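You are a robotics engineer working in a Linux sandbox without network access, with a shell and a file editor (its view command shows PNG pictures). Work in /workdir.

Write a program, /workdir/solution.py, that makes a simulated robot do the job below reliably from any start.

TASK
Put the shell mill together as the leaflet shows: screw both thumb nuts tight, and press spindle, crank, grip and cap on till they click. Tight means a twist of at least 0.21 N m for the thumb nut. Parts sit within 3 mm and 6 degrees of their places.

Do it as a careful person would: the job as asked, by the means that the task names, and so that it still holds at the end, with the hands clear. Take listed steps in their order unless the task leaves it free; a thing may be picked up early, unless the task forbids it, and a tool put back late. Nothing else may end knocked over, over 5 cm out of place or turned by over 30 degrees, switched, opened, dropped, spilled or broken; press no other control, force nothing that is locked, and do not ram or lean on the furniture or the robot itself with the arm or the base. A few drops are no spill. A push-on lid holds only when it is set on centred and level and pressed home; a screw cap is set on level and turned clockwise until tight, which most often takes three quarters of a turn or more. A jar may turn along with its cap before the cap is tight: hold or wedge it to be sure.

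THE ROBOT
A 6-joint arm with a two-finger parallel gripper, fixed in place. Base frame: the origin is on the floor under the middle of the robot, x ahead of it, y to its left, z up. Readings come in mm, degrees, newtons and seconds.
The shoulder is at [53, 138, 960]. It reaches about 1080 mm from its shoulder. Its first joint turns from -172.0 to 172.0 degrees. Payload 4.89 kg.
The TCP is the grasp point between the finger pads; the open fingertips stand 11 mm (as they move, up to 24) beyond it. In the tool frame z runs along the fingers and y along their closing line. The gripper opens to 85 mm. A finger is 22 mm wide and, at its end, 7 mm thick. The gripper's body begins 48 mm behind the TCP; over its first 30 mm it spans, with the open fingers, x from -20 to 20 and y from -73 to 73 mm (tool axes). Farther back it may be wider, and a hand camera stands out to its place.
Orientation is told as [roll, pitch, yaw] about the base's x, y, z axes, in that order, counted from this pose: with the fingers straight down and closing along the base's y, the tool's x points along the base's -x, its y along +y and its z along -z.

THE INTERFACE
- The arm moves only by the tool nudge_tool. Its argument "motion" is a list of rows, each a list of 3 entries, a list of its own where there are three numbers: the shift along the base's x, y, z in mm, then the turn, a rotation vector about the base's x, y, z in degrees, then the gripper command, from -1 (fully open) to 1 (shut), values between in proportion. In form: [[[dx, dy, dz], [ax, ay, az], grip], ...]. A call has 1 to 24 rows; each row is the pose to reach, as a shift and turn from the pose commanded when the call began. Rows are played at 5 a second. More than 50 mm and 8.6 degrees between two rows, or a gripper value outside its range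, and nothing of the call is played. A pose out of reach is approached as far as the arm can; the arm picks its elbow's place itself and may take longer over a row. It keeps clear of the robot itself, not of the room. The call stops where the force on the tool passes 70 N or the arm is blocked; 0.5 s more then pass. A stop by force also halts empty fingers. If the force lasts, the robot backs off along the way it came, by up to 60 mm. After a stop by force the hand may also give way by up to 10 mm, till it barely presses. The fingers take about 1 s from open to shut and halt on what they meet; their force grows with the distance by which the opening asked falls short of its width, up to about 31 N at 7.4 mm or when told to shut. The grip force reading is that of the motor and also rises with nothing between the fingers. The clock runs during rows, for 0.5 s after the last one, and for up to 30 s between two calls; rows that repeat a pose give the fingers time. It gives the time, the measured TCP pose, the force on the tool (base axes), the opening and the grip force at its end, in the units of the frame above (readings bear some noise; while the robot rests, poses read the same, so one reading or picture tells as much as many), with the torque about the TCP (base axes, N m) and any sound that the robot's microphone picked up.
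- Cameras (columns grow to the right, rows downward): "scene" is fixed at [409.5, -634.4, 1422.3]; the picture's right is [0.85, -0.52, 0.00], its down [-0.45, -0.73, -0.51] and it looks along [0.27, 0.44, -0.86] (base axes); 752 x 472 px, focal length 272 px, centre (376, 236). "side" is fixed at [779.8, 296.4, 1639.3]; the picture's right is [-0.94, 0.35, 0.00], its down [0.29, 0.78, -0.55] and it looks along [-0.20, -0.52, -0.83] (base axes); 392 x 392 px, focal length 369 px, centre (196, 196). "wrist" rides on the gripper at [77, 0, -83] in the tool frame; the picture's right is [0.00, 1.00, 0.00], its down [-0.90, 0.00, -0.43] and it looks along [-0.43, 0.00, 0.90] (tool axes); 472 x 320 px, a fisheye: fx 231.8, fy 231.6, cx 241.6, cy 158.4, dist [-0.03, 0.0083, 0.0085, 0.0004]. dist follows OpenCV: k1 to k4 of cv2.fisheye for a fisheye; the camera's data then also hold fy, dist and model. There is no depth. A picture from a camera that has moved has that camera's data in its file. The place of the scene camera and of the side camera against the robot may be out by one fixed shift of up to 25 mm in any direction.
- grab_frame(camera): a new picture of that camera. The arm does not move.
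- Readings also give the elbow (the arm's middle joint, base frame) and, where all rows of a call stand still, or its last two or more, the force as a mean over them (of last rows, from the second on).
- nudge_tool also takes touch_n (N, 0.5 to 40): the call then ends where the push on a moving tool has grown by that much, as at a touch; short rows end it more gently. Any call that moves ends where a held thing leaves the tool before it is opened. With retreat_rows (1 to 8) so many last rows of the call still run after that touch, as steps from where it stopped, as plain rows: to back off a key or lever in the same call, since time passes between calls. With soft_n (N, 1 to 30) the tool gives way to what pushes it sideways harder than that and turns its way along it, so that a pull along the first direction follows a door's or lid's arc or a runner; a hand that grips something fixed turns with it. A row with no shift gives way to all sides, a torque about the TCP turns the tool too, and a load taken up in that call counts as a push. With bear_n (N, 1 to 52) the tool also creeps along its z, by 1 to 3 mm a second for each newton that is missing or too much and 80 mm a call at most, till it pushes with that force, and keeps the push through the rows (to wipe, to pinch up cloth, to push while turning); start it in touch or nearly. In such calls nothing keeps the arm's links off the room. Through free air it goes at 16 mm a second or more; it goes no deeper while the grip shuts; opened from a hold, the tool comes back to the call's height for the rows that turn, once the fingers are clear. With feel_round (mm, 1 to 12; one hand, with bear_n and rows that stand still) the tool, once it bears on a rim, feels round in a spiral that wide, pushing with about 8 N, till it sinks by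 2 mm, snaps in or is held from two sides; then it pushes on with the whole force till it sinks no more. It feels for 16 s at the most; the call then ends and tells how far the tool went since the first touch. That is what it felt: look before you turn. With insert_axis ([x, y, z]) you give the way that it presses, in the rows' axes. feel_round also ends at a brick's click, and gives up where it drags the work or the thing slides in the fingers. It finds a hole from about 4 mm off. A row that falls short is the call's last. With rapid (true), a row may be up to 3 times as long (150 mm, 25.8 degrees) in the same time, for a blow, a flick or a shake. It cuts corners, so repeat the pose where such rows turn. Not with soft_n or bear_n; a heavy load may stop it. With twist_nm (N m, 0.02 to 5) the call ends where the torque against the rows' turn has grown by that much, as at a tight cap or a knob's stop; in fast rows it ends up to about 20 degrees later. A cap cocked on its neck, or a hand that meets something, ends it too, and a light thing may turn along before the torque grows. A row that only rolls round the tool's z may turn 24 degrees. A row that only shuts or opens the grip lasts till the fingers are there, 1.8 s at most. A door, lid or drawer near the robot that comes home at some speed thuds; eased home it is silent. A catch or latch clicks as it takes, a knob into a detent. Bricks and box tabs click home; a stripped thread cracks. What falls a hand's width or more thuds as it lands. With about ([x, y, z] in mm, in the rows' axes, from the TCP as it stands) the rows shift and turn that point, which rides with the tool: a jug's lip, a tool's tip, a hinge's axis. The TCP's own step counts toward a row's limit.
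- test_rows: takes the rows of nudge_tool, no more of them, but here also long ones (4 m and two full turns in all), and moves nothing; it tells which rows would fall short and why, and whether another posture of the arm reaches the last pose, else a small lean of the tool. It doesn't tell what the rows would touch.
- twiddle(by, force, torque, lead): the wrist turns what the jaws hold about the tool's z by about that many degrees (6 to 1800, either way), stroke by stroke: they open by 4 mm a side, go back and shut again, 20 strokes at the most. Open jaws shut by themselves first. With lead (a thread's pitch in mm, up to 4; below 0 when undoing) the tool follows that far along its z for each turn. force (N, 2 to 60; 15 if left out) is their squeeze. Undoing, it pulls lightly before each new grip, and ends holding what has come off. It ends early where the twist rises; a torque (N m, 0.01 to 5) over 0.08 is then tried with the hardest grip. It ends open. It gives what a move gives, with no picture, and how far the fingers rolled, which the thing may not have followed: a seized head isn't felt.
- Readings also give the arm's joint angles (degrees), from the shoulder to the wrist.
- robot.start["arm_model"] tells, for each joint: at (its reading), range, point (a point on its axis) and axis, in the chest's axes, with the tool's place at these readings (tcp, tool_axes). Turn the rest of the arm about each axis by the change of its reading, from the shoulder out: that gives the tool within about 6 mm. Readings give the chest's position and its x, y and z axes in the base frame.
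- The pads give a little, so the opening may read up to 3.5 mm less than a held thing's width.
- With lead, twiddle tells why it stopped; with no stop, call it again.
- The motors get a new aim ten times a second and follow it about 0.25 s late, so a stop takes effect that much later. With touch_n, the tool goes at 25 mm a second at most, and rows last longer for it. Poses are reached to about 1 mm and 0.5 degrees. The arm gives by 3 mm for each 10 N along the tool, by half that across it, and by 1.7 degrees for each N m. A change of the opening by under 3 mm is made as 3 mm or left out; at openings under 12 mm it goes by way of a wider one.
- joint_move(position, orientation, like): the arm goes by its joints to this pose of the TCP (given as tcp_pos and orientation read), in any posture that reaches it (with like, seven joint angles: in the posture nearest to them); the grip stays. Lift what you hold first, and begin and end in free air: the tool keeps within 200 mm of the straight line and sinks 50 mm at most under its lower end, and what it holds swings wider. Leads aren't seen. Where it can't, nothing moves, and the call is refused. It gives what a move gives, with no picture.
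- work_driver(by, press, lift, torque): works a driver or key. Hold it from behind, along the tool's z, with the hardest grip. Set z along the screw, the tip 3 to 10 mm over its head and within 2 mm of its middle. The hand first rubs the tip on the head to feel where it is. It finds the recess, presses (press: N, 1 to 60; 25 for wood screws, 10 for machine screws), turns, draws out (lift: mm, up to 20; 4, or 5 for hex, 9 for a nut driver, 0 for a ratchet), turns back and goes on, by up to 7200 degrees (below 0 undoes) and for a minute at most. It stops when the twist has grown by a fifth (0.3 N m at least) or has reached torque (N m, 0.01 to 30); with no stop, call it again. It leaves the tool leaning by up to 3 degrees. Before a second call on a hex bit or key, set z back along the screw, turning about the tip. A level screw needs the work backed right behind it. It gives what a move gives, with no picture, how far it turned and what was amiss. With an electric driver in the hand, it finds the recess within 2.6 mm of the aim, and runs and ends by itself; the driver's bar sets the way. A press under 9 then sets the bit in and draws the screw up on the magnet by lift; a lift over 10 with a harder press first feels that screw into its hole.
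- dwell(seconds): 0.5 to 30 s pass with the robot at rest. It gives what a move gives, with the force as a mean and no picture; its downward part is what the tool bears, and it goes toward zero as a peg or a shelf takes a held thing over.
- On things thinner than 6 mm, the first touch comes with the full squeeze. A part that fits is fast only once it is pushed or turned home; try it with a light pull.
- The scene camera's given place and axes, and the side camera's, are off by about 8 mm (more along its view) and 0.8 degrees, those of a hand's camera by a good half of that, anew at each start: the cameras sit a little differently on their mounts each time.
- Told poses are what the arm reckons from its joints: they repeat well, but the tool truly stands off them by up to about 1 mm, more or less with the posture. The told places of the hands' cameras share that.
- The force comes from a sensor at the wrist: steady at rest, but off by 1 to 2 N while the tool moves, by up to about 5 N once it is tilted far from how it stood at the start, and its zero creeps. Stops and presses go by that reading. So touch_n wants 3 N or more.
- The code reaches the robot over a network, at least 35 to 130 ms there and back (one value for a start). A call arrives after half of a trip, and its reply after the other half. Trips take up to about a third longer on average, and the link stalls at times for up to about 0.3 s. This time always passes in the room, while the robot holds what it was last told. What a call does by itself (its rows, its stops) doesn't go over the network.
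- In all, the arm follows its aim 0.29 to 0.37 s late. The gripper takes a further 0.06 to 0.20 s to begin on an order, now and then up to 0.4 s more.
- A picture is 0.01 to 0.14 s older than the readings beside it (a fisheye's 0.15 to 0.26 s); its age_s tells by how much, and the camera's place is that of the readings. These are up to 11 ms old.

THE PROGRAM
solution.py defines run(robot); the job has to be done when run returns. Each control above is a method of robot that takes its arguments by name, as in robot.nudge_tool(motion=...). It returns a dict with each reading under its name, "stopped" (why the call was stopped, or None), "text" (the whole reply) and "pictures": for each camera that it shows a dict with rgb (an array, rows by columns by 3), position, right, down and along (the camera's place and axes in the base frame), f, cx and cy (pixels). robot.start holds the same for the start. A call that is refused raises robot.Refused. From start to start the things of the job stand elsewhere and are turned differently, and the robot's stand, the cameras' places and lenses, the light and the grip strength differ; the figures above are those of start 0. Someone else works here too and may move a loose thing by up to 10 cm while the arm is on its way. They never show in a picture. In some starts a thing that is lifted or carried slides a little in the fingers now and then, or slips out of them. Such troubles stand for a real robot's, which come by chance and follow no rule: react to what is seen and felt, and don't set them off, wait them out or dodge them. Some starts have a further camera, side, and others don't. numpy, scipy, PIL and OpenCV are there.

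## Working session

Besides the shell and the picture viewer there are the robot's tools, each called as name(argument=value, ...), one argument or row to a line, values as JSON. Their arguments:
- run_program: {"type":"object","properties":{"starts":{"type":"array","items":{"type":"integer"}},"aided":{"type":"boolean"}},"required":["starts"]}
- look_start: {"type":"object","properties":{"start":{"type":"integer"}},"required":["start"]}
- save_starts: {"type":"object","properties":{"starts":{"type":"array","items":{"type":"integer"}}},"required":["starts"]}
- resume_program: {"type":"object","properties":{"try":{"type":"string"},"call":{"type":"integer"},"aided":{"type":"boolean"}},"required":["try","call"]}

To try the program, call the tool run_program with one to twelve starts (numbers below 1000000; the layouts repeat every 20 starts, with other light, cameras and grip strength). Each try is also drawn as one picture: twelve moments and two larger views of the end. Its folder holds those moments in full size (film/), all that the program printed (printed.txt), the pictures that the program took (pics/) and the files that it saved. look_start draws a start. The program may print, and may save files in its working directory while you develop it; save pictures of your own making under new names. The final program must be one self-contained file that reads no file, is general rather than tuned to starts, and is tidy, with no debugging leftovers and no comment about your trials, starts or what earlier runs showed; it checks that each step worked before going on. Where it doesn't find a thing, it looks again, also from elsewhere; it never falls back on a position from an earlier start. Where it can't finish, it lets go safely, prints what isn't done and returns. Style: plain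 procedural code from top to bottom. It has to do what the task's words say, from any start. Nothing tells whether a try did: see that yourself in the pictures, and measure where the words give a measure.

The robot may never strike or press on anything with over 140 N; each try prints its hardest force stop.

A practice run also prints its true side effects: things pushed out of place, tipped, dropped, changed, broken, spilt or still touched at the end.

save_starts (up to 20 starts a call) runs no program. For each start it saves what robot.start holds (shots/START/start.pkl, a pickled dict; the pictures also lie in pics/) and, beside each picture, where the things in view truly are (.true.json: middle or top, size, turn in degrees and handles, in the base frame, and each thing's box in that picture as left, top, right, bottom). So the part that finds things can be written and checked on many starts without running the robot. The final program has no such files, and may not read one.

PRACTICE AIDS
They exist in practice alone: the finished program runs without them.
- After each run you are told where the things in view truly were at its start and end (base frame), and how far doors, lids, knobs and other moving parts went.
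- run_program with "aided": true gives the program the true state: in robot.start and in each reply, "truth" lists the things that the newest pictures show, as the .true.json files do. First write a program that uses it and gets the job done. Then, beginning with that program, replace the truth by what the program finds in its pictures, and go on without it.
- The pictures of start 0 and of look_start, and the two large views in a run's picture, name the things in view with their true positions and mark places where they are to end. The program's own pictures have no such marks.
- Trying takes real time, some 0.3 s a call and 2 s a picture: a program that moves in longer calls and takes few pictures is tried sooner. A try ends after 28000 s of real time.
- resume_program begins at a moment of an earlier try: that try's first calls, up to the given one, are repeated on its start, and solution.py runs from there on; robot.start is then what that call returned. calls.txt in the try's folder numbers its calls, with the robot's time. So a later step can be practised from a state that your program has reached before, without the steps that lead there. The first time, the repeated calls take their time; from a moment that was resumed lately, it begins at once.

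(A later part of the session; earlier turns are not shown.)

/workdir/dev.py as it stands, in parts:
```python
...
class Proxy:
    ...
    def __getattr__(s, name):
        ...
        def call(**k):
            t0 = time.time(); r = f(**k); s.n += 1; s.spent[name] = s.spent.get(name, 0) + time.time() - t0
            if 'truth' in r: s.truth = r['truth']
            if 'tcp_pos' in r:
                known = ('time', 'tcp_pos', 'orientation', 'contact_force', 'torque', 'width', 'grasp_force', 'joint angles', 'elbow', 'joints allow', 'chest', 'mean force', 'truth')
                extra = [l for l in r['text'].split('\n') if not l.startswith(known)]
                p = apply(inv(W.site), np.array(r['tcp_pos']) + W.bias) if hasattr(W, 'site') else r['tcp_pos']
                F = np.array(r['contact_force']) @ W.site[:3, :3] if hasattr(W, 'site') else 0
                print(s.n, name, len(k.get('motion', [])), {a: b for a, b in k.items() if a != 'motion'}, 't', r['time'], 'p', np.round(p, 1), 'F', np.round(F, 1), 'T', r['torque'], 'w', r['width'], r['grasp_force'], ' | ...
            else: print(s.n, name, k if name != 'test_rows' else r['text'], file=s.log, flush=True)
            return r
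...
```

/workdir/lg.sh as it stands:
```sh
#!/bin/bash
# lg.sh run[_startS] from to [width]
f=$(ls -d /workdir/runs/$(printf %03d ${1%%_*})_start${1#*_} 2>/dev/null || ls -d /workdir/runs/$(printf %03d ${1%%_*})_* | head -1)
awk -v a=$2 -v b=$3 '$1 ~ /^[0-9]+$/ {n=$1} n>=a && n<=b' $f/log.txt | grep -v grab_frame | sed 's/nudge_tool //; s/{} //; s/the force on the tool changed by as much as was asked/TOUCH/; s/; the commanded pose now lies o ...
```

```bash
cd /workdir && grep '#' runs/026_start69/log.txt | grep -E 'found|DONE' | cut -c1-150 | tail -12; grep -A12 FAILED runs/026_start69/log.txt | cut -c1-150 | tail -8; echo; grep -n -E 'TROUBLE|passed|70 N|force on the tool pass' runs/026_start67/log.txt | cut -c1-260
```

```text
   # found grip [ 265.  -148.3   10.2] ax [ 3.8 79.4] tilt 80.1 yaw 115.3 40
   # found spacer [ 354.3 -138.9   -2.3] ax [81.9 -7.9] tilt 88.1 yaw -28.0 15
   # found cap [-157.  -176.7    0.2] ax [-1.   0.6] tilt 1.2 yaw 8.1 31
   # DONE bar 
   # DONE left nut 
   # found crank [ 115.3 -134.7   -0.2] ax [0.1 2.6] tilt 2.6 yaw -0.1 102
   # found nut [ 267.3 -124.1    1.2] ax [-10.6  13.6] tilt 17.4 yaw -25.1 9
   # found grip [-543.4  308.5   -2.9] ax [15.9 41.9] tilt 46.2 yaw 62.9 4
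   # found spacer [-294.1    4.3    0. ] ax [-0.   0.1] tilt 0.2 yaw -0.4 35
   # found cap [-157.8 -176.6    0.5] ax [-0.2 -0.2] tilt 0.3 yaw 1.2 28
   # DONE spacer 
   # DONE crank 
  File "solution.py", line 1651, in build
    recover(steps[0], troubles[-1])
    ~~~~~~~^^^^^^^^^^^^^^^^^^^^^^^^
  File "solution.py", line 1740, in recover
    if W.count > 5: raise RuntimeError(repr(trouble))
                    ^^^^^^^^^^^^^^^^^^^^^^^^^^^^^^^^^
RuntimeError: Trouble('there is no place to look from')


149:   # TROUBLE Trouble('the fingers have no room at the spring')
161:   # TROUBLE Lost('the spring is not where it was seen')
297:   # TROUBLE Trouble('stopped in row 6: the held thing left the tool; the commanded pose is now the measured one')
405:271 nudge_tool 3 {} t 562.2 p [364.3  23.   29.7] F [ 0.2 -0.2 -0.4] T [0.05, -0.05, -0.06] w 0.0 34.4 stops so far: 1, the hardest at 70 N | stopped in row 1: the force on the tool passed its limit at 70 N (the readings are from after the stop); the comma
406:272 nudge_tool 3 {} t 564.4 p [364.3  23.   29.9] F [ 0.4 -0.3 -0.8] T [0.07, -0.1, -0.05] w 38.0 0.0 stops so far: 1, the hardest at 70 N
407:273 nudge_tool 7 {} t 566.5 p [374.6  24.   58.5] F [ 0.5  0.1 -0.6] T [0.1, -0.06, -0.01] w 38.0 0.0 stops so far: 1, the hardest at 70 N
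408:   # TROUBLE Trouble('the bar could not be gripped')
409:274 nudge_tool 12 {} t 569.8 p [331.9  97.3 111.7] F [ 0.3 -0.6  0.4] T [-0.04, -0.09, -0.01] w 38.0 0.1 stops so far: 1, the hardest at 70 N
411:276 nudge_tool 11 {} t 572.9 p [366.6  37.1 110.7] F [ 0.1  0.2 -0.3] T [0.05, 0.01, -0.01] w 38.0 0.2 stops so far: 1, the hardest at 70 N
415:278 nudge_tool 9 {} t 577.4 p [357.3 120.9  63.3] F [ 0.2  0.5 -0.3] T [0.07, 0.03, 0.0] w 38.0 0.1 stops so far: 1, the hardest at 70 N
418:280 nudge_tool 8 {'touch_n': 8} t 579.8 p [357.3 120.3  26.5] F [0.4 0.1 0.6] T [0.07, -0.04, 0.0] w 38.0 0.0 stops so far: 1, the hardest at 70 N
419:281 nudge_tool 4 {'touch_n': 6} t 581.3 p [357.4 120.7  18. ] F [0.1 0.1 0.2] T [0.04, -0.01, 0.0] w 38.0 0.0 stops so far: 1, the hardest at 70 N
420:282 nudge_tool 3 {} t 583.2 p [357.3 120.6  18. ] F [ 0.1 -0.2  0.5] T [-0.03, -0.12, 0.01] w 22.1 42.9 stops so far: 1, the hardest at 70 N
423:284 nudge_tool 8 {} t 585.7 p [357.3 121.   58. ] F [-0.3  0.3 -2.4] T [-0.06, 0.0, -0.01] w 22.1 43.0 stops so far: 1, the hardest at 70 N
425:285 nudge_tool 10 {} t 588.7 p [160.7  29.8  52.9] F [ 0.6  0.3 -1.9] T [0.03, -0.1, 0.0] w 22.1 42.9 stops so far: 1, the hardest at 70 N
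426:286 nudge_tool 5 {'touch_n': 4} t 590.4 p [160.7  30.1  33.8] F [-0.4  0.2 -2.1] T [-0.07, 0.02, 0.01] w 22.1 42.5 stops so far: 1, the hardest at 70 N
427:287 nudge_tool 10 {'touch_n': 3.5} t 592.5 p [160.7  30.1  28.2] F [-0.4 -0.1 -2.3] T [-0.09, -0.01, 0.01] w 22.1 42.7 stops so far: 1, the hardest at 70 N | stopped in row 8: the force on the tool changed by as much as was asked; the commanded pose now li
428:288 nudge_tool 3 {} t 594.0 p [160.7  30.1  28.2] F [-0.5  0.2 -0. ] T [-0.03, 0.08, 0.01] w 28.7 0.1 stops so far: 1, the hardest at 70 N
429:289 nudge_tool 7 {} t 596.2 p [160.9  29.   63.2] F [-0.1  0.1 -0.5] T [0.0, 0.03, -0.01] w 28.7 0.0 stops so far: 1, the hardest at 70 N
430:290 nudge_tool 11 {} t 599.2 p [142.    8.2 115. ] F [-0.2 -0.1 -0.3] T [-0.01, 0.04, 0.03] w 28.7 0.1 stops so far: 1, the hardest at 70 N
432:292 nudge_tool 11 {} t 602.4 p [176.3 -52.2 114.2] F [-0.1  0.  -0.1] T [0.0, 0.02, -0.02] w 28.7 0.1 stops so far: 1, the hardest at 70 N
436:294 nudge_tool 10 {} t 606.1 p [160.9  10.8  71.6] F [-0.4 -0.3 -0.4] T [-0.08, 0.03, 0.0] w 37.6 0.1 stops so far: 1, the hardest at 70 N
439:296 nudge_tool 8 {'touch_n': 8} t 608.5 p [160.7  10.7  34.6] F [-0.4  0.2  0.2] T [0.01, 0.08, 0.01] w 37.6 0.1 stops so far: 1, the hardest at 70 N
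440:297 nudge_tool 4 {'touch_n': 6} t 610.0 p [160.7  10.6  26.9] F [-0.1  0.   0.3] T [0.0, 0.03, 0.03] w 37.6 0.1 stops so far: 1, the hardest at 70 N
441:298 nudge_tool 3 {} t 611.9 p [160.5  10.4  27. ] F [-0.6 -1.3  0.2] T [-0.08, -0.04, 0.0] w 22.1 42.7 stops so far: 1, the hardest at 70 N
444:300 nudge_tool 8 {} t 614.4 p [160.3  11.   66.7] F [ 0.   0.  -2.2] T [-0.03, -0.01, -0.01] w 22.1 42.9 stops so far: 1, the hardest at 70 N
445:301 nudge_tool 18 {} t 618.8 p [ 31.2  -2.4 246.9] F [ 0.2 -0.1 -1.5] T [-0.02, 0.02, 0.01] w 22.1 42.6 stops so far: 1, the hardest at 70 N
450:303 nudge_tool 7 {'touch_n': 6} t 621.0 p [ 31.7  -2.3 235.8] F [-0.4 -0.1 -1.7] T [-0.07, 0.07, 0.01] w 22.1 42.4 stops so far: 1, the hardest at 70 N
451:304 nudge_tool 10 {'touch_n': 5} t 623.8 p [ 31.7  -2.1 223.8] F [-0.1  0.  -1.8] T [-0.03, 0.05, 0.02] w 22.1 43.1 stops so far: 1, the hardest at 70 N
453:305 nudge_tool 13 {'touch_n': 5} t 627.1 p [ 31.7  -2.4 183.4] F [-0.5 -0.5 -1.9] T [-0.11, 0.05, 0.01] w 22.1 43.1 stops so far: 1, the hardest at 70 N
455:306 nudge_tool 9 {'touch_n': 5} t 629.5 p [ 31.9  -2.  176.9] F [ 0.2 -0.2 -1.6] T [-0.03, 0.01, 0.0] w 22.1 42.8 stops so far: 1, the hardest at 70 N | stopped in row 9: the force on the tool changed by as much as was asked; the commanded pose now lies on
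457:307 nudge_tool 4 {'touch_n': 5} t 631.0 p [ 31.9  -1.9 176.7] F [ 0.4 -0.5  2.9] T [0.06, -0.07, 0.01] w 22.1 42.9 stops so far: 1, the hardest at 70 N
460:308 nudge_tool 3 {} t 633.3 p [ 31.9  -2.  176.8] F [ 0.2 -0.1  0.1] T [0.02, -0.03, 0.01] w 32.3 0.1 stops so far: 1, the hardest at 70 N
461:309 nudge_tool 6 {} t 635.2 p [ 31.9  -2.1 204.8] F [-0.1 -0.1 -0.4] T [-0.01, 0.03, -0.01] w 32.3 0.0 stops so far: 1, the hardest at 70 N
462:310 nudge_tool 10 {} t 638.1 p [-32.1   1.4 235.4] F [ 0.1 -0.2 -0. ] T [-0.04, -0.01, 0.03] w 32.3 0.0 stops so far: 1, the hardest at 70 N
466:312 nudge_tool 18 {} t 642.6 p [ -3.3 -52.2 265.6] F [-0.1 -0.3 -0.2] T [-0.03, 0.0, -0.01] w 85.1 0.1 stops so far: 1, the hardest at 70 N
468:314 nudge_tool 10 {} t 645.7 p [ -3.7  32.6 270.8] F [ 0.6 -0.9 -0.1] T [0.01, -0.12, -0.04] w 85.1 0.1 stops so far: 1, the hardest at 70 N
472:316 nudge_tool 10 {} t 648.5 p [ -3.8 -52.5 265.9] F [0.1 0.4 0.2] T [0.08, 0.03, -0.01] w 85.1 0.1 stops so far: 1, the hardest at 70 N
474:318 nudge_tool 10 {} t 651.5 p [ -3.1  32.3 270.6] F [ 0.6 -0.4 -0.2] T [0.02, -0.05, -0.01] w 85.1 0.1 stops so far: 1, the hardest at 70 N
476:320 nudge_tool 14 {} t 655.1 p [253.7  76.5  54. ] F [ 0.4 -0.2  0.2] T [0.04, -0.04, -0.01] w 85.1 0.0 stops so far: 1, the hardest at 70 N
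478:322 nudge_tool 12 {} t 658.5 p [254.3  42.   64.7] F [-0.4  0.4 -0.3] T [0.01, 0.08, -0.02] w 85.1 0.0 stops so far: 1, the hardest at 70 N
482:324 nudge_tool 15 {} t 663.6 p [258.1  42.9  72.2] F [-0.2  0.1 -0.5] T [-0.02, 0.05, -0.02] w 43.2 0.1 stops so far: 1, the hardest at 70 N
485:326 nudge_tool 8 {'touch_n': 8} t 666.0 p [258.3  43.1  35.4] F [-0.1  0.1 -0.2] T [0.01, 0.02, 0.0] w 43.2 0.1 stops so far: 1, the hardest at 70 N
486:327 nudge_tool 4 {'touch_n': 6} t 667.5 p [258.2  43.   27.1] F [ 0.3  0.6 -0.4] T [0.1, 0.04, 0.01] w 43.2 0.0 stops so far: 1, the hardest at 70 N
487:328 nudge_tool 3 {} t 669.4 p [258.3  42.9  27.1] F [-0.1  0.2 -0.1] T [0.03, 0.07, 0.01] w 26.7 42.8 stops so far: 1, the hardest at 70 N
490:330 nudge_tool 8 {} t 671.9 p [258.   43.1  67.2] F [ 0.3 -0.3 -0.8] T [0.01, -0.05, -0.02] w 26.7 42.9 stops so far: 1, the hardest at 70 N
491:331 nudge_tool 11 {} t 674.9 p [ -8.9 -84.1 219. ] F [-0.1 -0.3 -1. ] T [-0.05, -0.02, -0.02] w 26.7 43.1 stops so far: 1, the hardest at 70 N
492:332 nudge_tool 3 {} t 676.6 p [ -8.8 -84.6 218.9] F [-0.  -0.3 -0.2] T [-0.02, -0.03, -0.02] w 41.2 0.0 heard: thud | stops so far: 1, the hardest at 70 N
495:   # TROUBLE Trouble('dropped')
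496:334 nudge_tool 3 {} t 678.6 p [ -8.8 -84.5 218.8] F [-0.1  0.1 -0.3] T [0.0, 0.02, -0.02] w 0.0 24.3 stops so far: 1, the hardest at 70 N
497:335 nudge_tool 18 {} t 683.0 p [ -2.9 -52.7 265.4] F [ 0.5 -0.1 -0.4] T [0.04, -0.06, 0.01] w 84.8 0.1 stops so far: 1, the hardest at 70 N
499:337 nudge_tool 10 {} t 685.8 p [ -2.9  32.2 271. ] F [ 0.6 -0.6 -0.6] T [0.03, -0.06, -0.05] w 84.8 0.0 stops so far: 1, the hardest at 70 N
503:339 nudge_tool 14 {} t 693.7 p [249.1  17.9  54.2] F [ 0.4 -1.  -0. ] T [0.0, -0.1, -0.05] w 84.8 0.2 stops so far: 1, the hardest at 70 N
505:341 nudge_tool 12 {} t 697.1 p [234.1  -9.8  64.5] F [ 0.2 -0.5 -0.2] T [-0.03, -0.07, 0.0] w 84.8 0.0 stops so far: 1, the hardest at 70 N
509:343 nudge_tool 11 {} t 701.4 p [236.2 -13.1  72.4] F [-0.4  0.4 -0.1] T [0.01, 0.09, -0.01] w 43.2 0.1 stops so far: 1, the hardest at 70 N
512:345 nudge_tool 8 {'touch_n': 8} t 703.8 p [236.3 -13.   35.3] F [-0.  -0.1  0.4] T [-0.02, 0.01, 0.0] w 43.2 0.0 stops so far: 1, the hardest at 70 N
513:346 nudge_tool 4 {'touch_n': 6} t 705.3 p [235.7 -13.1  27.3] F [ 0.4  0.1 -0.6] T [0.04, -0.02, 0.02] w 43.2 0.1 stops so far: 1, the hardest at 70 N
514:347 nudge_tool 3 {} t 707.2 p [235.8 -13.1  27.4] F [ 0.1  0.1 -0.2] T [0.01, -0.01, 0.02] w 28.1 42.9 stops so far: 1, the hardest at 70 N
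517:349 nudge_tool 8 {} t 709.6 p [235.6 -13.6  67.1] F [ 0.1 -0.1 -0.9] T [0.01, -0.02, -0.03] w 28.1 42.7 stops so far: 1, the hardest at 70 N
518:350 nudge_tool 16 {} t 713.6 p [-51.   -1.5 219.6] F [ 0.3 -0.7 -0.2] T [-0.03, -0.09, 0.01] w 28.1 42.5 stops so far: 1, the hardest at 70 N
523:352 nudge_tool 7 {'touch_n': 6} t 715.9 p [-51.   -1.8 207.8] F [-0.  -0.3 -0.5] T [-0.03, -0.04, 0.03] w 28.1 43.0 stops so far: 1, the hardest at 70 N
524:353 nudge_tool 10 {'touch_n': 5} t 718.6 p [-51.   -1.3 196.3] F [ 0.7  0.4 -1. ] T [0.0, -0.01, 0.0] w 28.1 42.5 stops so far: 1, the hardest at 70 N
526:354 nudge_tool 5 {'touch_n': 5} t 720.2 p [-50.8  -1.3 194.8] F [-0.3 -0.4  0.2] T [-0.05, 0.01, 0.02] w 28.1 42.3 stops so far: 1, the hardest at 70 N | stopped in row 5: the force on the tool changed by as much as was asked; the commanded pose now lies o
528:355 nudge_tool 4 {'touch_n': 5} t 721.7 p [-50.8  -1.3 194.8] F [-0.4 -1.1  4.4] T [-0.04, 0.05, 0.03] w 28.1 43.1 stops so far: 1, the hardest at 70 N
531:356 nudge_tool 3 {} t 723.6 p [-50.8  -1.3 194.9] F [-0.4 -0.4 -0.3] T [-0.07, 0.01, 0.02] w 37.6 0.1 stops so far: 1, the hardest at 70 N
532:357 nudge_tool 6 {} t 725.5 p [-50.9  -1.3 221.7] F [ 0.4  0.1 -0.6] T [0.07, -0.03, -0.01] w 37.6 0.1 stops so far: 1, the hardest at 70 N
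533:358 nudge_tool 7 {} t 727.8 p [-54.3   1.9 262.4] F [0. 0. 0.] T [0.02, 0.03, -0.02] w 37.6 0.1 stops so far: 1, the hardest at 70 N
537:360 nudge_tool 18 {} t 732.4 p [ -2.8 -51.9 265.8] F [0.1 0.1 0.3] T [0.02, 0.03, -0.03] w 85.1 0.1 stops so far: 1, the hardest at 70 N
539:362 nudge_tool 10 {} t 735.2 p [ -3.2  32.9 270.8] F [ 0.4 -0.6 -0. ] T [0.0, -0.08, -0.03] w 85.1 0.0 stops so far: 1, the hardest at 70 N
543:364 nudge_tool 10 {} t 738.1 p [ -3.  -52.3 266.4] F [ 0.5  0.1 -0.1] T [0.06, -0.03, 0.0] w 85.1 0.0 stops so far: 1, the hardest at 70 N
545:366 nudge_tool 10 {} t 741.0 p [ -2.7  33.  270.9] F [ 0.7 -0.9 -0. ] T [0.0, -0.14, -0.02] w 85.1 0.0 stops so far: 1, the hardest at 70 N
547:368 nudge_tool 15 {} t 745.0 p [293.3 -81.9  56.8] F [ 0.7 -0.9 -0.1] T [0.03, -0.12, -0.07] w 85.1 0.0 stops so far: 1, the hardest at 70 N
549:370 nudge_tool 12 {} t 748.3 p [ 276.  -110.6   67.7] F [-0.4  0.2 -0.3] T [-0.01, 0.07, -0.01] w 85.1 0.1 stops so far: 1, the hardest at 70 N
553:372 nudge_tool 11 {} t 752.5 p [ 279.6 -112.6   74.1] F [ 0.1  0.4 -0.3] T [0.06, 0.03, 0.0] w 37.0 0.1 stops so far: 1, the hardest at 70 N
556:374 nudge_tool 8 {'touch_n': 8} t 755.0 p [ 279.8 -112.3   36.5] F [0.3 0.3 0. ] T [0.07, 0.0, 0.01] w 37.0 0.0 stops so far: 1, the hardest at 70 N
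557:375 nudge_tool 4 {'touch_n': 6} t 756.5 p [ 279.9 -112.5   28.5] F [-0.2  0.1 -0. ] T [-0.02, 0.03, 0.01] w 37.0 0.0 stops so far: 1, the hardest at 70 N
558:376 nudge_tool 3 {} t 758.4 p [ 279.9 -112.5   28.5] F [-0.3  0.  -0.5] T [-0.04, 0.02, 0.01] w 19.5 42.5 stops so far: 1, the hardest at 70 N
561:378 nudge_tool 8 {} t 760.8 p [ 279.8 -112.3   68.4] F [ 0.6  0.1 -0.5] T [0.06, -0.03, -0.04] w 19.5 42.6 stops so far: 1, the hardest at 70 N
562:379 nudge_tool 13 {} t 764.2 p [-67.  -14.  248.2] F [ 0.1 -0.1 -0. ] T [0.01, -0.03, -0.01] w 19.5 42.9 stops so far: 1, the hardest at 70 N
563:380 nudge_tool 3 {} t 765.7 p [-66.9 -14.  248.2] F [0.4 0.1 0.1] T [0.04, -0.04, -0.02] w 33.3 0.0 heard: thud | stops so far: 1, the hardest at 70 N
566:   # TROUBLE Trouble('dropped')
567:382 nudge_tool 3 {} t 767.5 p [-67.  -14.  248.3] F [ 0.4 -0.1  0. ] T [0.03, -0.05, -0.02] w 0.0 31.6 stops so far: 1, the hardest at 70 N
568:383 nudge_tool 8 {} t 769.9 p [ -3.1 -51.9 265.8] F [-0.6  0.1  0.2] T [-0.02, 0.09, -0.02] w 85.1 0.0 stops so far: 1, the hardest at 70 N
570:385 nudge_tool 10 {} t 772.8 p [ -2.7  32.9 271.7] F [ 0.3 -0.4 -0.1] T [0.02, -0.05, -0.02] w 85.1 0.0 stops so far: 1, the hardest at 70 N
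574:387 nudge_tool 13 {} t 780.2 p [-155.1  -54.4   78.5] F [ 0.8 -0.8  0.1] T [0.03, -0.14, -0.02] w 85.1 0.0 stops so far: 1, the hardest at 70 N
576:389 nudge_tool 12 {} t 783.5 p [-153.9  -84.9   89.2] F [-0.1  0.7 -0.7] T [0.05, 0.08, -0.02] w 85.1 0.0 stops so far: 1, the hardest at 70 N
579:391 nudge_tool 14 {} t 789.8 p [-150.8  -83.8   88.7] F [ 0.4 -0.1  0.2] T [0.02, -0.06, 0.01] w 85.1 0.1 stops so far: 1, the hardest at 70 N
582:393 nudge_tool 22 {} t 799.5 p [-150.7  -96.    88.3] F [ 0.6 -0.  -0.5] T [0.06, -0.07, 0.0] w 85.1 0.0 stops so far: 1, the hardest at 70 N
585:   # TROUBLE Lost('the spacer is not where it was seen')
586:395 nudge_tool 22 {} t 807.9 p [-403.1  -49.7  226.8] F [ 0.4 -0.2 -0.4] T [0.03, -0.05, 0.0] w 85.1 0.1 stops so far: 1, the hardest at 70 N
588:397 nudge_tool 9 {} t 810.5 p [-273.1  -50.2  226.8] F [-0.4 -0.2  0.3] T [-0.06, 0.02, 0.0] w 85.1 0.1 stops so far: 1, the hardest at 70 N
590:399 nudge_tool 9 {} t 813.2 p [-143.6  -49.7  227. ] F [0.4 0.1 0.1] T [0.04, 0.01, 0.0] w 85.1 0.2 stops so far: 1, the hardest at 70 N
592:401 nudge_tool 9 {} t 815.9 p [-13.4 -49.9 234.1] F [-0.2  0.1 -0.6] T [-0.02, 0.04, 0.02] w 85.1 0.1 stops so far: 1, the hardest at 70 N
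594:403 nudge_tool 9 {} t 818.6 p [116.7 -50.2 227.1] F [0.5 0.4 0. ] T [0.1, -0.01, -0.02] w 85.1 0.1 stops so far: 1, the hardest at 70 N
596:405 nudge_tool 9 {} t 821.3 p [246.8 -50.4 227.3] F [ 0.5  0.2 -0.1] T [0.08, -0.01, -0.02] w 85.1 0.1 stops so far: 1, the hardest at 70 N
598:407 nudge_tool 9 {} t 823.9 p [377.1 -50.2 226.9] F [ 0.4 -0.5 -0.3] T [0.0, -0.07, 0.0] w 85.1 0.0 stops so far: 1, the hardest at 70 N
606:409 nudge_tool 23 {} t 839.6 p [-164.7  -59.9   53.8] F [ 0.9 -0.2  0.2] T [0.07, -0.1, -0.01] w 85.1 0.1 stops so far: 1, the hardest at 70 N
< truncated lines 119-250 >
...-0.2] T [0.1, -0.16, -0.18] w 30.0 42.6 stops so far: 1, the hardest at 70 N | stopped in row 5: the force on the tool changed by as much as was asked; the commanded pose now lies 
878:600 nudge_tool 8 {'touch_n': 5} t 1228.6 p [ 94.2  15.  239.7] F [ 1.3 -1.6  0.2] T [0.1, -0.14, -0.16] w 30.0 43.1 stops so far: 1, the hardest at 70 N | stopped in row 4: the force on the tool changed by as much as was asked; the commanded pose now lies 
881:601 nudge_tool 3 {} t 1229.9 p [ 94.3  15.4 241.5] F [ 0.5 -4.7 -1.4] T [0.21, -0.13, -0.24] w 30.0 42.5 stops so far: 1, the hardest at 70 N
882:602 nudge_tool 6 {'touch_n': 5} t 1231.3 p [ 94.3  15.2 240.2] F [ 1.5 -2.5 -0.5] T [0.14, -0.08, -0.17] w 30.0 43.1 stops so far: 1, the hardest at 70 N | stopped in row 4: the force on the tool changed by as much as was asked; the commanded pose now lies
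884:603 nudge_tool 3 {} t 1232.6 p [ 93.9  15.4 242. ] F [ 2.7 -4.6 -1.7] T [0.14, -0.1, -0.19] w 30.0 43.1 stops so far: 1, the hardest at 70 N
885:604 nudge_tool 6 {'touch_n': 5} t 1234.1 p [ 94.1  15.4 240.1] F [ 2.  -4.5  0.4] T [0.08, -0.11, -0.14] w 30.0 42.9 stops so far: 1, the hardest at 70 N | stopped in row 4: the force on the tool changed by as much as was asked; the commanded pose now lies
887:605 nudge_tool 3 {} t 1235.4 p [ 93.8  14.6 241.9] F [ 2.8 -1.1 -1.3] T [0.13, -0.08, -0.18] w 30.0 43.2 stops so far: 1, the hardest at 70 N
888:606 nudge_tool 6 {'touch_n': 5} t 1236.9 p [ 93.9  14.6 239.1] F [ 1.8 -1.4 -1.2] T [0.09, -0.15, -0.16] w 30.0 43.5 stops so far: 1, the hardest at 70 N | stopped in row 5: the force on the tool changed by as much as was asked; the commanded pose now lies
890:607 nudge_tool 3 {} t 1238.2 p [ 94.8  15.1 242.9] F [ 1.3 -1.7 -0.6] T [0.1, -0.11, -0.18] w 30.0 43.4 stops so far: 1, the hardest at 70 N
891:608 nudge_tool 6 {'touch_n': 5} t 1239.9 p [ 94.8  15.  239.4] F [ 1.6 -0.9 -0.2] T [0.17, -0.12, -0.26] w 30.0 42.3 stops so far: 1, the hardest at 70 N | stopped in row 6: the force on the tool changed by as much as was asked; the commanded pose now lies
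892:609 nudge_tool 3 {} t 1241.2 p [ 94.4  15.1 241.8] F [ 1.9 -1.4 -0.7] T [0.12, -0.14, -0.21] w 30.0 42.8 stops so far: 1, the hardest at 70 N
893:610 nudge_tool 6 {'touch_n': 12} t 1243.2 p [ 94.6  14.8 264.5] F [ 1.7 -1.3 -1.1] T [0.16, -0.07, -0.21] w 30.0 42.7 stops so far: 1, the hardest at 70 N
894:   # TROUBLE Trouble('the grip does not go on')
895:611 nudge_tool 3 {} t 1244.5 p [ 94.6  14.9 264.5] F [ 1.4 -1.1 -1.2] T [0.16, -0.04, -0.17] w 30.0 42.3 stops so far: 1, the hardest at 70 N
897:612 nudge_tool 13 {} t 1248.3 p [216.2 -39.6  62.5] F [ 2.3 -1.6 -1. ] T [0.21, -0.17, -0.31] w 29.7 42.5 stops so far: 1, the hardest at 70 N
898:613 nudge_tool 5 {'touch_n': 4} t 1250.0 p [216.4 -39.3  43.4] F [ 2.4 -1.3 -1.1] T [0.25, -0.23, -0.31] w 29.7 43.1 stops so far: 1, the hardest at 70 N
899:614 nudge_tool 10 {'touch_n': 3.5} t 1251.5 p [216.4 -39.1  40.1] F [ 2.  -1.3 -0.1] T [0.23, -0.17, -0.3] w 29.7 42.4 stops so far: 1, the hardest at 70 N | stopped in row 5: the force on the tool changed by as much as was asked; the commanded pose now li
900:615 nudge_tool 3 {} t 1253.2 p [216.4 -39.1  40.1] F [ 1.9 -1.4 -0.9] T [0.23, -0.16, -0.28] w 37.0 0.0 stops so far: 1, the hardest at 70 N
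901:616 nudge_tool 7 {} t 1255.3 p [230.7 -15.7  61. ] F [ 1.8 -1.5 -1.2] T [0.23, -0.14, -0.27] w 37.0 0.0 stops so far: 1, the hardest at 70 N
902:617 nudge_tool 10 {} t 1258.2 p [222.7 -20.8  75.4] F [ 1.3 -0.4  0.1] T [0.12, -0.16, -0.11] w 37.0 0.1 stops so far: 1, the hardest at 70 N
904:619 nudge_tool 12 {} t 1261.6 p [203.4 -50.5  83.7] F [ 0.7  0.3 -0.2] T [0.09, -0.03, 0.0] w 37.0 0.1 stops so far: 1, the hardest at 70 N
908:621 nudge_tool 9 {} t 1266.7 p [208.3 -54.3  89.9] F [ 0.3 -0.   0. ] T [0.06, -0.03, 0.0] w 45.9 0.0 stops so far: 1, the hardest at 70 N
911:623 nudge_tool 8 {'touch_n': 8} t 1269.1 p [208.5 -53.9  53.3] F [ 0.6 -0.   0.1] T [0.06, -0.06, 0.03] w 45.9 0.1 stops so far: 1, the hardest at 70 N
912:624 nudge_tool 4 {'touch_n': 6} t 1270.6 p [208.6 -54.1  45. ] F [0.4 0.5 0.1] T [0.1, 0.0, 0.02] w 45.9 0.0 stops so far: 1, the hardest at 70 N
913:625 nudge_tool 3 {} t 1272.5 p [208.6 -54.1  45. ] F [ 0.4  0.5 -0.1] T [0.09, 0.01, 0.0] w 29.7 43.1 stops so far: 1, the hardest at 70 N
916:627 nudge_tool 8 {} t 1275.0 p [208.1 -54.3  85.4] F [ 0.6 -0.1 -0.2] T [0.06, -0.07, 0.01] w 29.7 43.2 stops so far: 1, the hardest at 70 N
917:628 nudge_tool 14 {} t 1278.6 p [ 93.4  -1.2 271.8] F [0.2 0.8 0.2] T [0.1, 0.04, 0.01] w 29.7 42.6 stops so far: 1, the hardest at 70 N
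922:630 nudge_tool 7 {'touch_n': 6} t 1280.9 p [ 93.5  -1.2 260.7] F [ 0.7 -0.3  0. ] T [0.05, -0.11, 0.01] w 29.7 43.0 stops so far: 1, the hardest at 70 N
923:631 nudge_tool 10 {'touch_n': 5} t 1283.6 p [ 93.6  -1.6 248.7] F [ 0.8 -0.2  0.2] T [0.06, -0.07, 0.02] w 29.7 42.4 stops so far: 1, the hardest at 70 N
925:632 nudge_tool 9 {'touch_n': 5} t 1285.8 p [ 93.9  -1.6 242.5] F [0.4 0.6 1.2] T [0.14, 0.04, 0.0] w 29.7 42.5 stops so far: 1, the hardest at 70 N | stopped in row 8: the force on the tool changed by as much as was asked; the commanded pose now lies on th
927:633 nudge_tool 5 {'touch_n': 5} t 1287.2 p [ 94.   -1.7 242.5] F [0.5 0.2 1.5] T [0.11, -0.07, 0.01] w 29.7 42.5 stops so far: 1, the hardest at 70 N | stopped in row 4: the force on the tool changed by as much as was asked; the commanded pose now lies on 
930:634 nudge_tool 3 {} t 1288.9 p [ 94.   -1.7 242.5] F [0.4 0.2 0.1] T [0.08, -0.03, 0.0] w 39.9 0.1 stops so far: 1, the hardest at 70 N
931:635 nudge_tool 7 {} t 1291.0 p [ 93.6  -1.9 271.7] F [ 0.1 -0.  -0.3] T [0.03, -0.02, -0.01] w 39.9 0.0 stops so far: 1, the hardest at 70 N
932:636 nudge_tool 5 {} t 1292.8 p [ 93.8  -1.  280.8] F [ 0.8 -0.4 -0.4] T [0.04, -0.1, -0.01] w 0.0 33.8 stops so far: 1, the hardest at 70 N
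935:638 nudge_tool 4 {'touch_n': 5} t 1294.5 p [ 93.4  -0.2 264.6] F [0.  0.4 0.3] T [0.07, 0.04, 0.03] w 0.0 34.1 stops so far: 1, the hardest at 70 N
936:639 nudge_tool 8 {'touch_n': 5} t 1296.3 p [ 93.6  -0.4 260.8] F [ 0.3 -0.   1.3] T [0.07, 0.0, 0.03] w 0.0 33.8 stops so far: 1, the hardest at 70 N | stopped in row 7: the force on the tool changed by as much as was asked; the commanded pose now lies on 
937:640 nudge_tool 4 {'bear_n': 22, 'insert_axis': [0, 0, -1]} t 1297.8 p [ 93.9  -0.7 259.1] F [-0.1 -3.5 19.8] T [0.2, -0.01, 0.02] w 0.0 33.3 heard: snap | stops so far: 1, the hardest at 70 N
938:641 nudge_tool 4 {'bear_n': 28, 'insert_axis': [0, 0, -1]} t 1299.3 p [ 94.   -0.6 258.9] F [ 1.2 -3.2 26.7] T [0.19, 0.06, 0.02] w 0.0 33.7 stops so far: 1, the hardest at 70 N
940:642 nudge_tool 7 {} t 1301.4 p [ 93.7  -0.8 281.3] F [ 0.6  0.3 -0.4] T [0.1, -0.04, -0.02] w 0.0 33.9 stops so far: 1, the hardest at 70 N
941:643 nudge_tool 6 {} t 1303.5 p [ 90.1  -5.1 302.6] F [0.3 0.4 0. ] T [0.09, 0.01, -0.01] w 0.0 34.0 stops so far: 1, the hardest at 70 N
945:645 nudge_tool 9 {} t 1306.3 p [ -3.2 -51.9 265.8] F [ 0.1 -0.   0.3] T [0.02, -0.02, -0.01] w 85.1 0.1 stops so far: 1, the hardest at 70 N
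947:647 nudge_tool 10 {} t 1309.2 p [ -3.   32.3 271. ] F [ 0.6 -0.   0.2] T [0.07, -0.05, -0.03] w 85.1 0.0 stops so far: 1, the hardest at 70 N
951:649 nudge_tool 10 {} t 1312.1 p [ -3.2 -52.  266.1] F [ 0.8  0.8 -0.2] T [0.17, 0.01, 0.0] w 85.1 0.1 stops so far: 1, the hardest at 70 N
953:651 nudge_tool 10 {} t 1314.9 p [ -3.1  32.4 270.9] F [ 0.8 -0.4 -0.2] T [0.06, -0.08, -0.03] w 85.1 0.2 stops so far: 1, the hardest at 70 N
955:653 nudge_tool 15 {} t 1318.9 p [-277.4   66.4   52. ] F [ 0.6 -0.1  0.7] T [0.04, -0.12, 0.0] w 85.1 0.1 stops so far: 1, the hardest at 70 N
957:655 nudge_tool 12 {} t 1322.3 p [-261.4   38.1   62.8] F [ 0.7  0.4 -0.4] T [0.16, -0.04, 0.02] w 85.1 0.0 stops so far: 1, the hardest at 70 N
961:657 nudge_tool 13 {} t 1326.9 p [-256.5   39.1   74. ] F [0.6 0.1 0.2] T [0.1, -0.03, -0.02] w 35.6 0.1 stops so far: 1, the hardest at 70 N
964:659 nudge_tool 8 {'touch_n': 8} t 1329.3 p [-256.7   39.1   36.8] F [0.9 0.5 0.2] T [0.16, -0.05, 0.01] w 35.6 0.1 stops so far: 1, the hardest at 70 N
965:660 nudge_tool 4 {'touch_n': 6} t 1330.8 p [-256.7   39.4   28. ] F [0.  0.3 0.2] T [0.04, 0.05, 0.01] w 35.6 0.2 stops so far: 1, the hardest at 70 N
966:661 nudge_tool 3 {} t 1332.8 p [-256.7   39.4   28.1] F [0.4 0.4 0.5] T [0.08, 0.03, 0.02] w 19.1 43.0 stops so far: 1, the hardest at 70 N
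969:663 nudge_tool 8 {} t 1335.2 p [-256.8   38.9   68.6] F [ 0.6  0.1 -0.8] T [0.07, -0.05, -0.02] w 19.1 42.6 stops so far: 1, the hardest at 70 N
970:664 nudge_tool 12 {} t 1338.4 p [ 24.4 -49.1 248.4] F [-0.1  0.3 -0.6] T [0.03, 0.04, -0.02] w 19.1 42.8 stops so far: 1, the hardest at 70 N
971:665 nudge_tool 3 {} t 1340.3 p [ 24.2 -49.  248.3] F [ 0.   0.  -0.6] T [0.02, -0.01, -0.02] w 33.3 0.0 heard: thud | stops so far: 1, the hardest at 70 N
974:   # TROUBLE Trouble('dropped')
975:667 nudge_tool 3 {} t 1342.1 p [ 24.1 -49.2 248.3] F [ 0.1 -0.1 -0.4] T [0.02, -0.02, -0.01] w 0.0 32.9 stops so far: 1, the hardest at 70 N
976:668 nudge_tool 6 {} t 1344.1 p [ -3.4 -52.  266.1] F [0.5 0.5 0.2] T [0.11, -0.01, 0.01] w 84.8 0.1 stops so far: 1, the hardest at 70 N
978:670 nudge_tool 10 {} t 1347.0 p [ -3.3  32.7 271.3] F [ 0.9 -0.9 -0.3] T [0.03, -0.13, -0.04] w 84.8 0.0 stops so far: 1, the hardest at 70 N
982:672 nudge_tool 10 {} t 1353.3 p [ 21.2 -58.5 178. ] F [ 0.6 -0.3  0.1] T [0.04, -0.07, 0.02] w 84.8 0.1 stops so far: 1, the hardest at 70 N
984:674 nudge_tool 7 {} t 1355.7 p [ 20.8 -74.6 174.6] F [0.6 0.6 0.1] T [0.16, 0.0, -0.01] w 84.8 0.3 stops so far: 1, the hardest at 70 N
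987:676 nudge_tool 5 {} t 1360.1 p [ 20.8 -74.6 174.6] F [1.  0.6 0.2] T [0.19, -0.04, 0.01] w 84.8 0.1 stops so far: 1, the hardest at 70 N
991:678 nudge_tool 7 {} t 1367.5 p [ 27.7 -77.9 146.3] F [1.1 0.1 0. ] T [0.14, -0.09, 0.04] w 35.3 0.1 stops so far: 1, the hardest at 70 N
994:680 nudge_tool 8 {'touch_n': 8} t 1369.9 p [ 26.4 -67.  111. ] F [ 0.6  0.2 -0.1] T [0.1, -0.07, 0.03] w 35.3 0.0 stops so far: 1, the hardest at 70 N
995:681 nudge_tool 4 {'touch_n': 6} t 1371.4 p [ 25.6 -64.4 103.1] F [ 1.3  0.1 -0.5] T [0.15, -0.12, 0.04] w 35.3 0.0 stops so far: 1, the hardest at 70 N
996:682 nudge_tool 3 {} t 1373.3 p [ 25.6 -64.4 103.1] F [ 1.3  0.4 -0.3] T [0.18, -0.1, 0.04] w 20.1 42.9 stops so far: 1, the hardest at 70 N
999:684 nudge_tool 23 {'soft_n': 2.5} t 1378.8 p [ 25.6 -64.6 240.7] F [ 0.8  0.2 -0.4] T [0.1, -0.07, 0.01] w 20.1 42.7 stops so far: 1, the hardest at 70 N
1000:685 nudge_tool 2 {'soft_n': 2.5} t 1379.8 p [ 25.6 -64.4 246.8] F [ 0.9  0.3 -0.6] T [0.13, -0.07, 0.01] w 20.1 42.3 stops so far: 1, the hardest at 70 N
1002:686 nudge_tool 14 {} t 1383.9 p [232.  -18.   55.3] F [ 1.1 -0.2 -0.1] T [0.08, -0.13, 0.05] w 20.1 42.9 stops so far: 1, the hardest at 70 N
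1003:687 nudge_tool 5 {'touch_n': 4} t 1385.6 p [232.3 -17.9  36.7] F [0.8 0.6 0. ] T [0.15, -0.03, 0.04] w 20.1 43.3 stops so far: 1, the hardest at 70 N
1004:688 nudge_tool 10 {'touch_n': 3.5} t 1387.8 p [232.3 -17.7  29.1] F [0.5 0.1 0.2] T [0.07, -0.05, 0.03] w 20.1 43.2 stops so far: 1, the hardest at 70 N | stopped in row 8: the force on the tool changed by as much as was asked; the commanded pose now lies
1005:689 nudge_tool 3 {} t 1389.3 p [232.3 -17.7  29.1] F [0.7 0.1 0. ] T [0.1, -0.06, 0.03] w 27.1 0.0 stops so far: 1, the hardest at 70 N
1006:690 nudge_tool 7 {} t 1391.4 p [227.  -28.4  61.8] F [ 1.1  0.5 -0.6] T [0.15, -0.06, 0.03] w 27.1 0.1 stops so far: 1, the hardest at 70 N
1007:691 nudge_tool 16 {} t 1395.5 p [273.3   0.1  51.8] F [ 1.5  0.1 -0.7] T [0.2, -0.14, -0.02] w 27.1 0.1 stops so far: 1, the hardest at 70 N
1009:693 nudge_tool 12 {} t 1398.8 p [240.9   0.6  62.9] F [ 0.7 -0.  -0.1] T [0.07, -0.08, 0.02] w 27.1 0.1 stops so far: 1, the hardest at 70 N
1013:695 nudge_tool 10 {} t 1402.7 p [241.   -3.8  73.5] F [ 1.   0.3 -0.7] T [0.17, -0.08, -0.02] w 35.3 0.1 stops so far: 1, the hardest at 70 N
1016:697 nudge_tool 8 {'touch_n': 8} t 1405.1 p [241.   -3.7  36.5] F [0.9 0.3 0. ] T [0.14, -0.06, 0.01] w 35.3 0.0 stops so far: 1, the hardest at 70 N
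1017:698 nudge_tool 4 {'touch_n': 6} t 1406.6 p [241.1  -3.7  28.7] F [1.  0.4 0.1] T [0.16, -0.05, 0.0] w 35.3 0.1 stops so far: 1, the hardest at 70 N
1018:699 nudge_tool 3 {} t 1408.5 p [241.1  -3.7  28.7] F [0.9 0.3 0.5] T [0.14, -0.05, 0.01] w 19.1 42.8 stops so far: 1, the hardest at 70 N
1021:701 nudge_tool 8 {} t 1410.9 p [240.9  -4.2  68.3] F [ 0.4  0.1 -0.2] T [0.08, -0.05, 0.0] w 19.1 42.8 stops so far: 1, the hardest at 70 N
1022:702 nudge_tool 16 {} t 1415.0 p [  1.7  -1.6 248.7] F [0.8 0.3 0.8] T [0.13, -0.06, 0.03] w 19.1 43.1 stops so far: 1, the hardest at 70 N
1027:704 nudge_tool 7 {'touch_n': 6} t 1417.2 p [  2.1  -1.1 238. ] F [ 0.8 -0.2 -0.4] T [0.06, -0.11, 0.0] w 19.1 42.6 stops so far: 1, the hardest at 70 N
1028:705 nudge_tool 10 {'touch_n': 5} t 1420.0 p [  1.5  -1.4 226.1] F [0.6 0.1 0.5] T [0.09, -0.04, 0.0] w 19.1 42.9 stops so far: 1, the hardest at 70 N
1030:706 nudge_tool 5 {'touch_n': 5} t 1421.4 p [  1.4  -1.3 226.1] F [0.6 0.2 1.3] T [0.08, -0.04, 0.01] w 19.1 43.0 stops so far: 1, the hardest at 70 N | stopped in row 4: the force on the tool changed by as much as was asked; the commanded pose now lies on
1033:707 nudge_tool 3 {} t 1423.1 p [  1.4  -1.3 226.1] F [0.8 0.5 0.5] T [0.13, -0.02, 0.01] w 30.0 0.0 heard: snap | stops so far: 1, the hardest at 70 N
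1034:708 nudge_tool 7 {} t 1425.2 p [  2.   -1.  255.6] F [ 0.6 -0.2 -0.5] T [0.07, -0.07, 0.0] w 30.0 0.1 stops so far: 1, the hardest at 70 N
1035:709 nudge_tool 5 {} t 1427.0 p [  1.8  -1.4 257.8] F [ 1.  -0.3 -0.6] T [0.08, -0.12, -0.03] w 0.0 34.2 stops so far: 1, the hardest at 70 N
1038:711 nudge_tool 4 {'touch_n': 5} t 1428.6 p [  2.5  -0.8 241.9] F [ 1.1 -0.   0.1] T [0.14, -0.12, 0.01] w 0.0 34.5 stops so far: 1, the hardest at 70 N
1039:712 nudge_tool 8 {'touch_n': 5} t 1430.4 p [  2.5  -0.8 238.1] F [ 0.8 -0.6  1.2] T [0.05, -0.11, -0.01] w 0.0 32.9 stops so far: 1, the hardest at 70 N | stopped in row 6: the force on the tool changed by as much as was asked; the commanded pose now lies
1040:713 nudge_tool 4 {'bear_n': 22, 'insert_axis': [0, 0, -1]} t 1431.9 p [  2.6  -0.7 237.9] F [ 0.3 -3.8 20.7] T [0.11, -0.04, -0.01] w 0.0 32.6 stops so far: 1, the hardest at 70 N
1042:714 nudge_tool 7 {} t 1434.0 p [  2.4  -0.1 263.5] F [ 0.6 -0.2 -0.4] T [0.04, -0.07, -0.03] w 0.0 34.5 stops so far: 1, the hardest at 70 N
1043:715 nudge_tool 6 {} t 1436.1 p [ -1.2  -6.1 290.8] F [ 1.1  0.1 -0.8] T [0.13, -0.11, -0.01] w 0.0 34.4 stops so far: 1, the hardest at 70 N
1047:717 nudge_tool 7 {} t 1438.4 p [ -3.5 -52.2 265.7] F [ 1.   0.4 -0.1] T [0.16, -0.06, 0.03] w 84.8 0.0 stops so far: 1, the hardest at 70 N
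1049:719 nudge_tool 10 {} t 1441.3 p [ -3.   32.2 271. ] F [ 1.1 -0.4  0.2] T [0.1, -0.12, -0.01] w 84.8 0.2 stops so far: 1, the hardest at 70 N
```

```bash
cd /workdir && sed -i "s/'mean force', 'truth')/'mean force', 'truth', 'stops so far')/" dev.py && sed -i "s/sed 's\/nudge_tool \/\/;/sed 's\/stops so far: [0-9]*, the hardest at [0-9]* N\/\/; s\/nudge_tool \/\/;/" lg.sh && ./lg.sh 26_67 263 272 170; ./lg.sh 26_67 100 112 170 | grep '#'; ./lg.sh 26_67 565 592 170 | grep '#' | head -12; grep '#' runs/026_start67/log.txt | grep -E 'found (spring|bar|cone|cap)' | head -8 | cut -c1-120
```

```text
263 16 t 549.4 p [346.9 103.2 112. ] F [-0.2 -0.5 0.4] T [-0.06, -0.01, 0.02] w 85.1 0.0 
265 12 t 552.8 p [365.1 37.5 110.8] F [ 0.1 0.6 -0.5] T [0.08, 0.04, 0.0] w 85.1 0.1 
 # examine bar [347.8 69.6 -3. ] ax [37.8 3.2] tilt 38.0 yaw 95.3 [0.74 0.77] gap 0.1 TRUTH-off [ 2.3 -0.6 -0.4] tilt 39 
 # take bar [-48. 0. 5.] 0 0 hand tilt 20 38 8.5
267 10 t 557.0 p [378.8 25.1 63.9] F [-0.1 -0.4 -0. ] T [-0.04, -0.02, -0.02] w 37.6 0.2 
 # still there 0.79 [-0.02 0.27 0.03]
269 8 {'touch_n': 8} t 559.4 p [365.9 22.6 30.1] F [-0. -0.4 0.2] T [-0.03, -0.02, -0.03] w 37.6 0.1 
270 4 {'touch_n': 6} t 560.9 p [363.2 22.4 22.4] F [0. 0.3 0. ] T [0.06, 0.04, 0.02] w 37.6 0.0 
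271 3 t 562.2 p [364.3 23. 29.7] F [ 0.2 -0.2 -0.4] T [0.05, -0.05, -0.06] w 0.0 34.4 | stopped in row 1: the force on the tool passed its limit at 70 N (the readings are
272 3 t 564.4 p [364.3 23. 29.9] F [ 0.4 -0.3 -0.8] T [0.07, -0.1, -0.05] w 38.0 0.0 
 # examine spring [ 226. -132.6 11.9] ax [-13.2 -76.6] tilt 87.5 yaw -77.1 [0.82 0.4 ] gap 3.9 TRUTH-off [-525.4 226.2 -6.7] tilt 0 
 # TROUBLE Trouble('the fingers have no room at the spring')
 # examine spring [ 232.7 -144.8 9.7] ax [60.4 29.5] tilt 88.2 yaw -19.9 [0.14 0.35] gap 1.7 TRUTH-off [-538.8 229.6 -4.4] tilt 0 
 # examine spring [ 211.7 -131.5 -3.9] ax [30. 59.7] tilt 86.6 yaw 22.1 [0.15 0.31 0.6 ] gap -11.9 TRUTH-off [-515.5 214.1 9. ] tilt 0 
 # examine spring [ 208.5 -129.6 -1.6] ax [33.1 56.9] tilt 88.8 yaw 128.1 [0.11 0.33 0.62 0.11] gap -9.6 TRUTH-off [-512.6 212.3 7. ] tilt 0 
 # TROUBLE Lost('the spring is not where it was seen')
 # examine grip [ 78.3 -94.7 40.3] ax [-0.2 1. ] tilt 178.9 yaw -165.1 [0.53 0.74] gap 0.3 TRUTH-off [ 1.1 -0.3 -0.8] tilt 180 
 # take grip [ 0. 0. 29.] 240 135 hand tilt 46 45.6 38.1
 # still there 0.73 [ 0.4 -0.39 0.06]
 # in hand grip [-0.7 0.1 1.4] [-1. 0.8 0.3] 0.75 TRUTH-off [ 1.1 -0.3 -0.8] tilt 180
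 # set down grip [186.1 -99.1 10.1] ax [-27.8 -54. ] tilt 69.0 yaw 161.7 hand tilt 66
 # examine grip [ 185.5 -100.2 10. ] ax [-29.9 -58. ] tilt 79.7 yaw -82.5 [0.86 0.89] gap -0.8 TRUTH-off [ 2. 0. -0.1] tilt 80 
 # take grip [ 0. 0. 29.] 180 48 hand tilt 32 45.6 7.7
 # still there 0.79 [0.19 0.27 0.13]
 # in hand grip [ 0.2 -0. -1. ] [-0. 0.8 0. ] 0.72 TRUTH-off [ 2.2 -0.1 -0.1] tilt 80
   # found bar [346.7  68.6  -1.8] ax [39.9  3.8] tilt 40.1 yaw 95.3 77
   # found cap [-257.7   38.9   -0.4] ax [1.5 0.8] tilt 1.7 yaw -2.6 27
   # found cone [-300.7   37.    -0.7] ax [0.4 0.3] tilt 0.5 yaw -5.0 40
   # found spring [ 219.9 -137.4    9.7] ax [ 67.3 -20.7] tilt 98.9 yaw -146.5 11
   # found bar [346.7  69.6  -1.9] ax [38.5  3.6] tilt 38.7 yaw 95.3 86
   # found cap [-258.2   39.7    0.1] ax [0.9 0.5] tilt 1.0 yaw 5.7 22
   # found cone [-301.1   37.7    0.6] ax [0.1 0.7] tilt 0.7 yaw 9.8 37
   # found spring [-304.5   88.     1.6] ax [2.8 2.5] tilt 3.7 yaw -5.9 11
```

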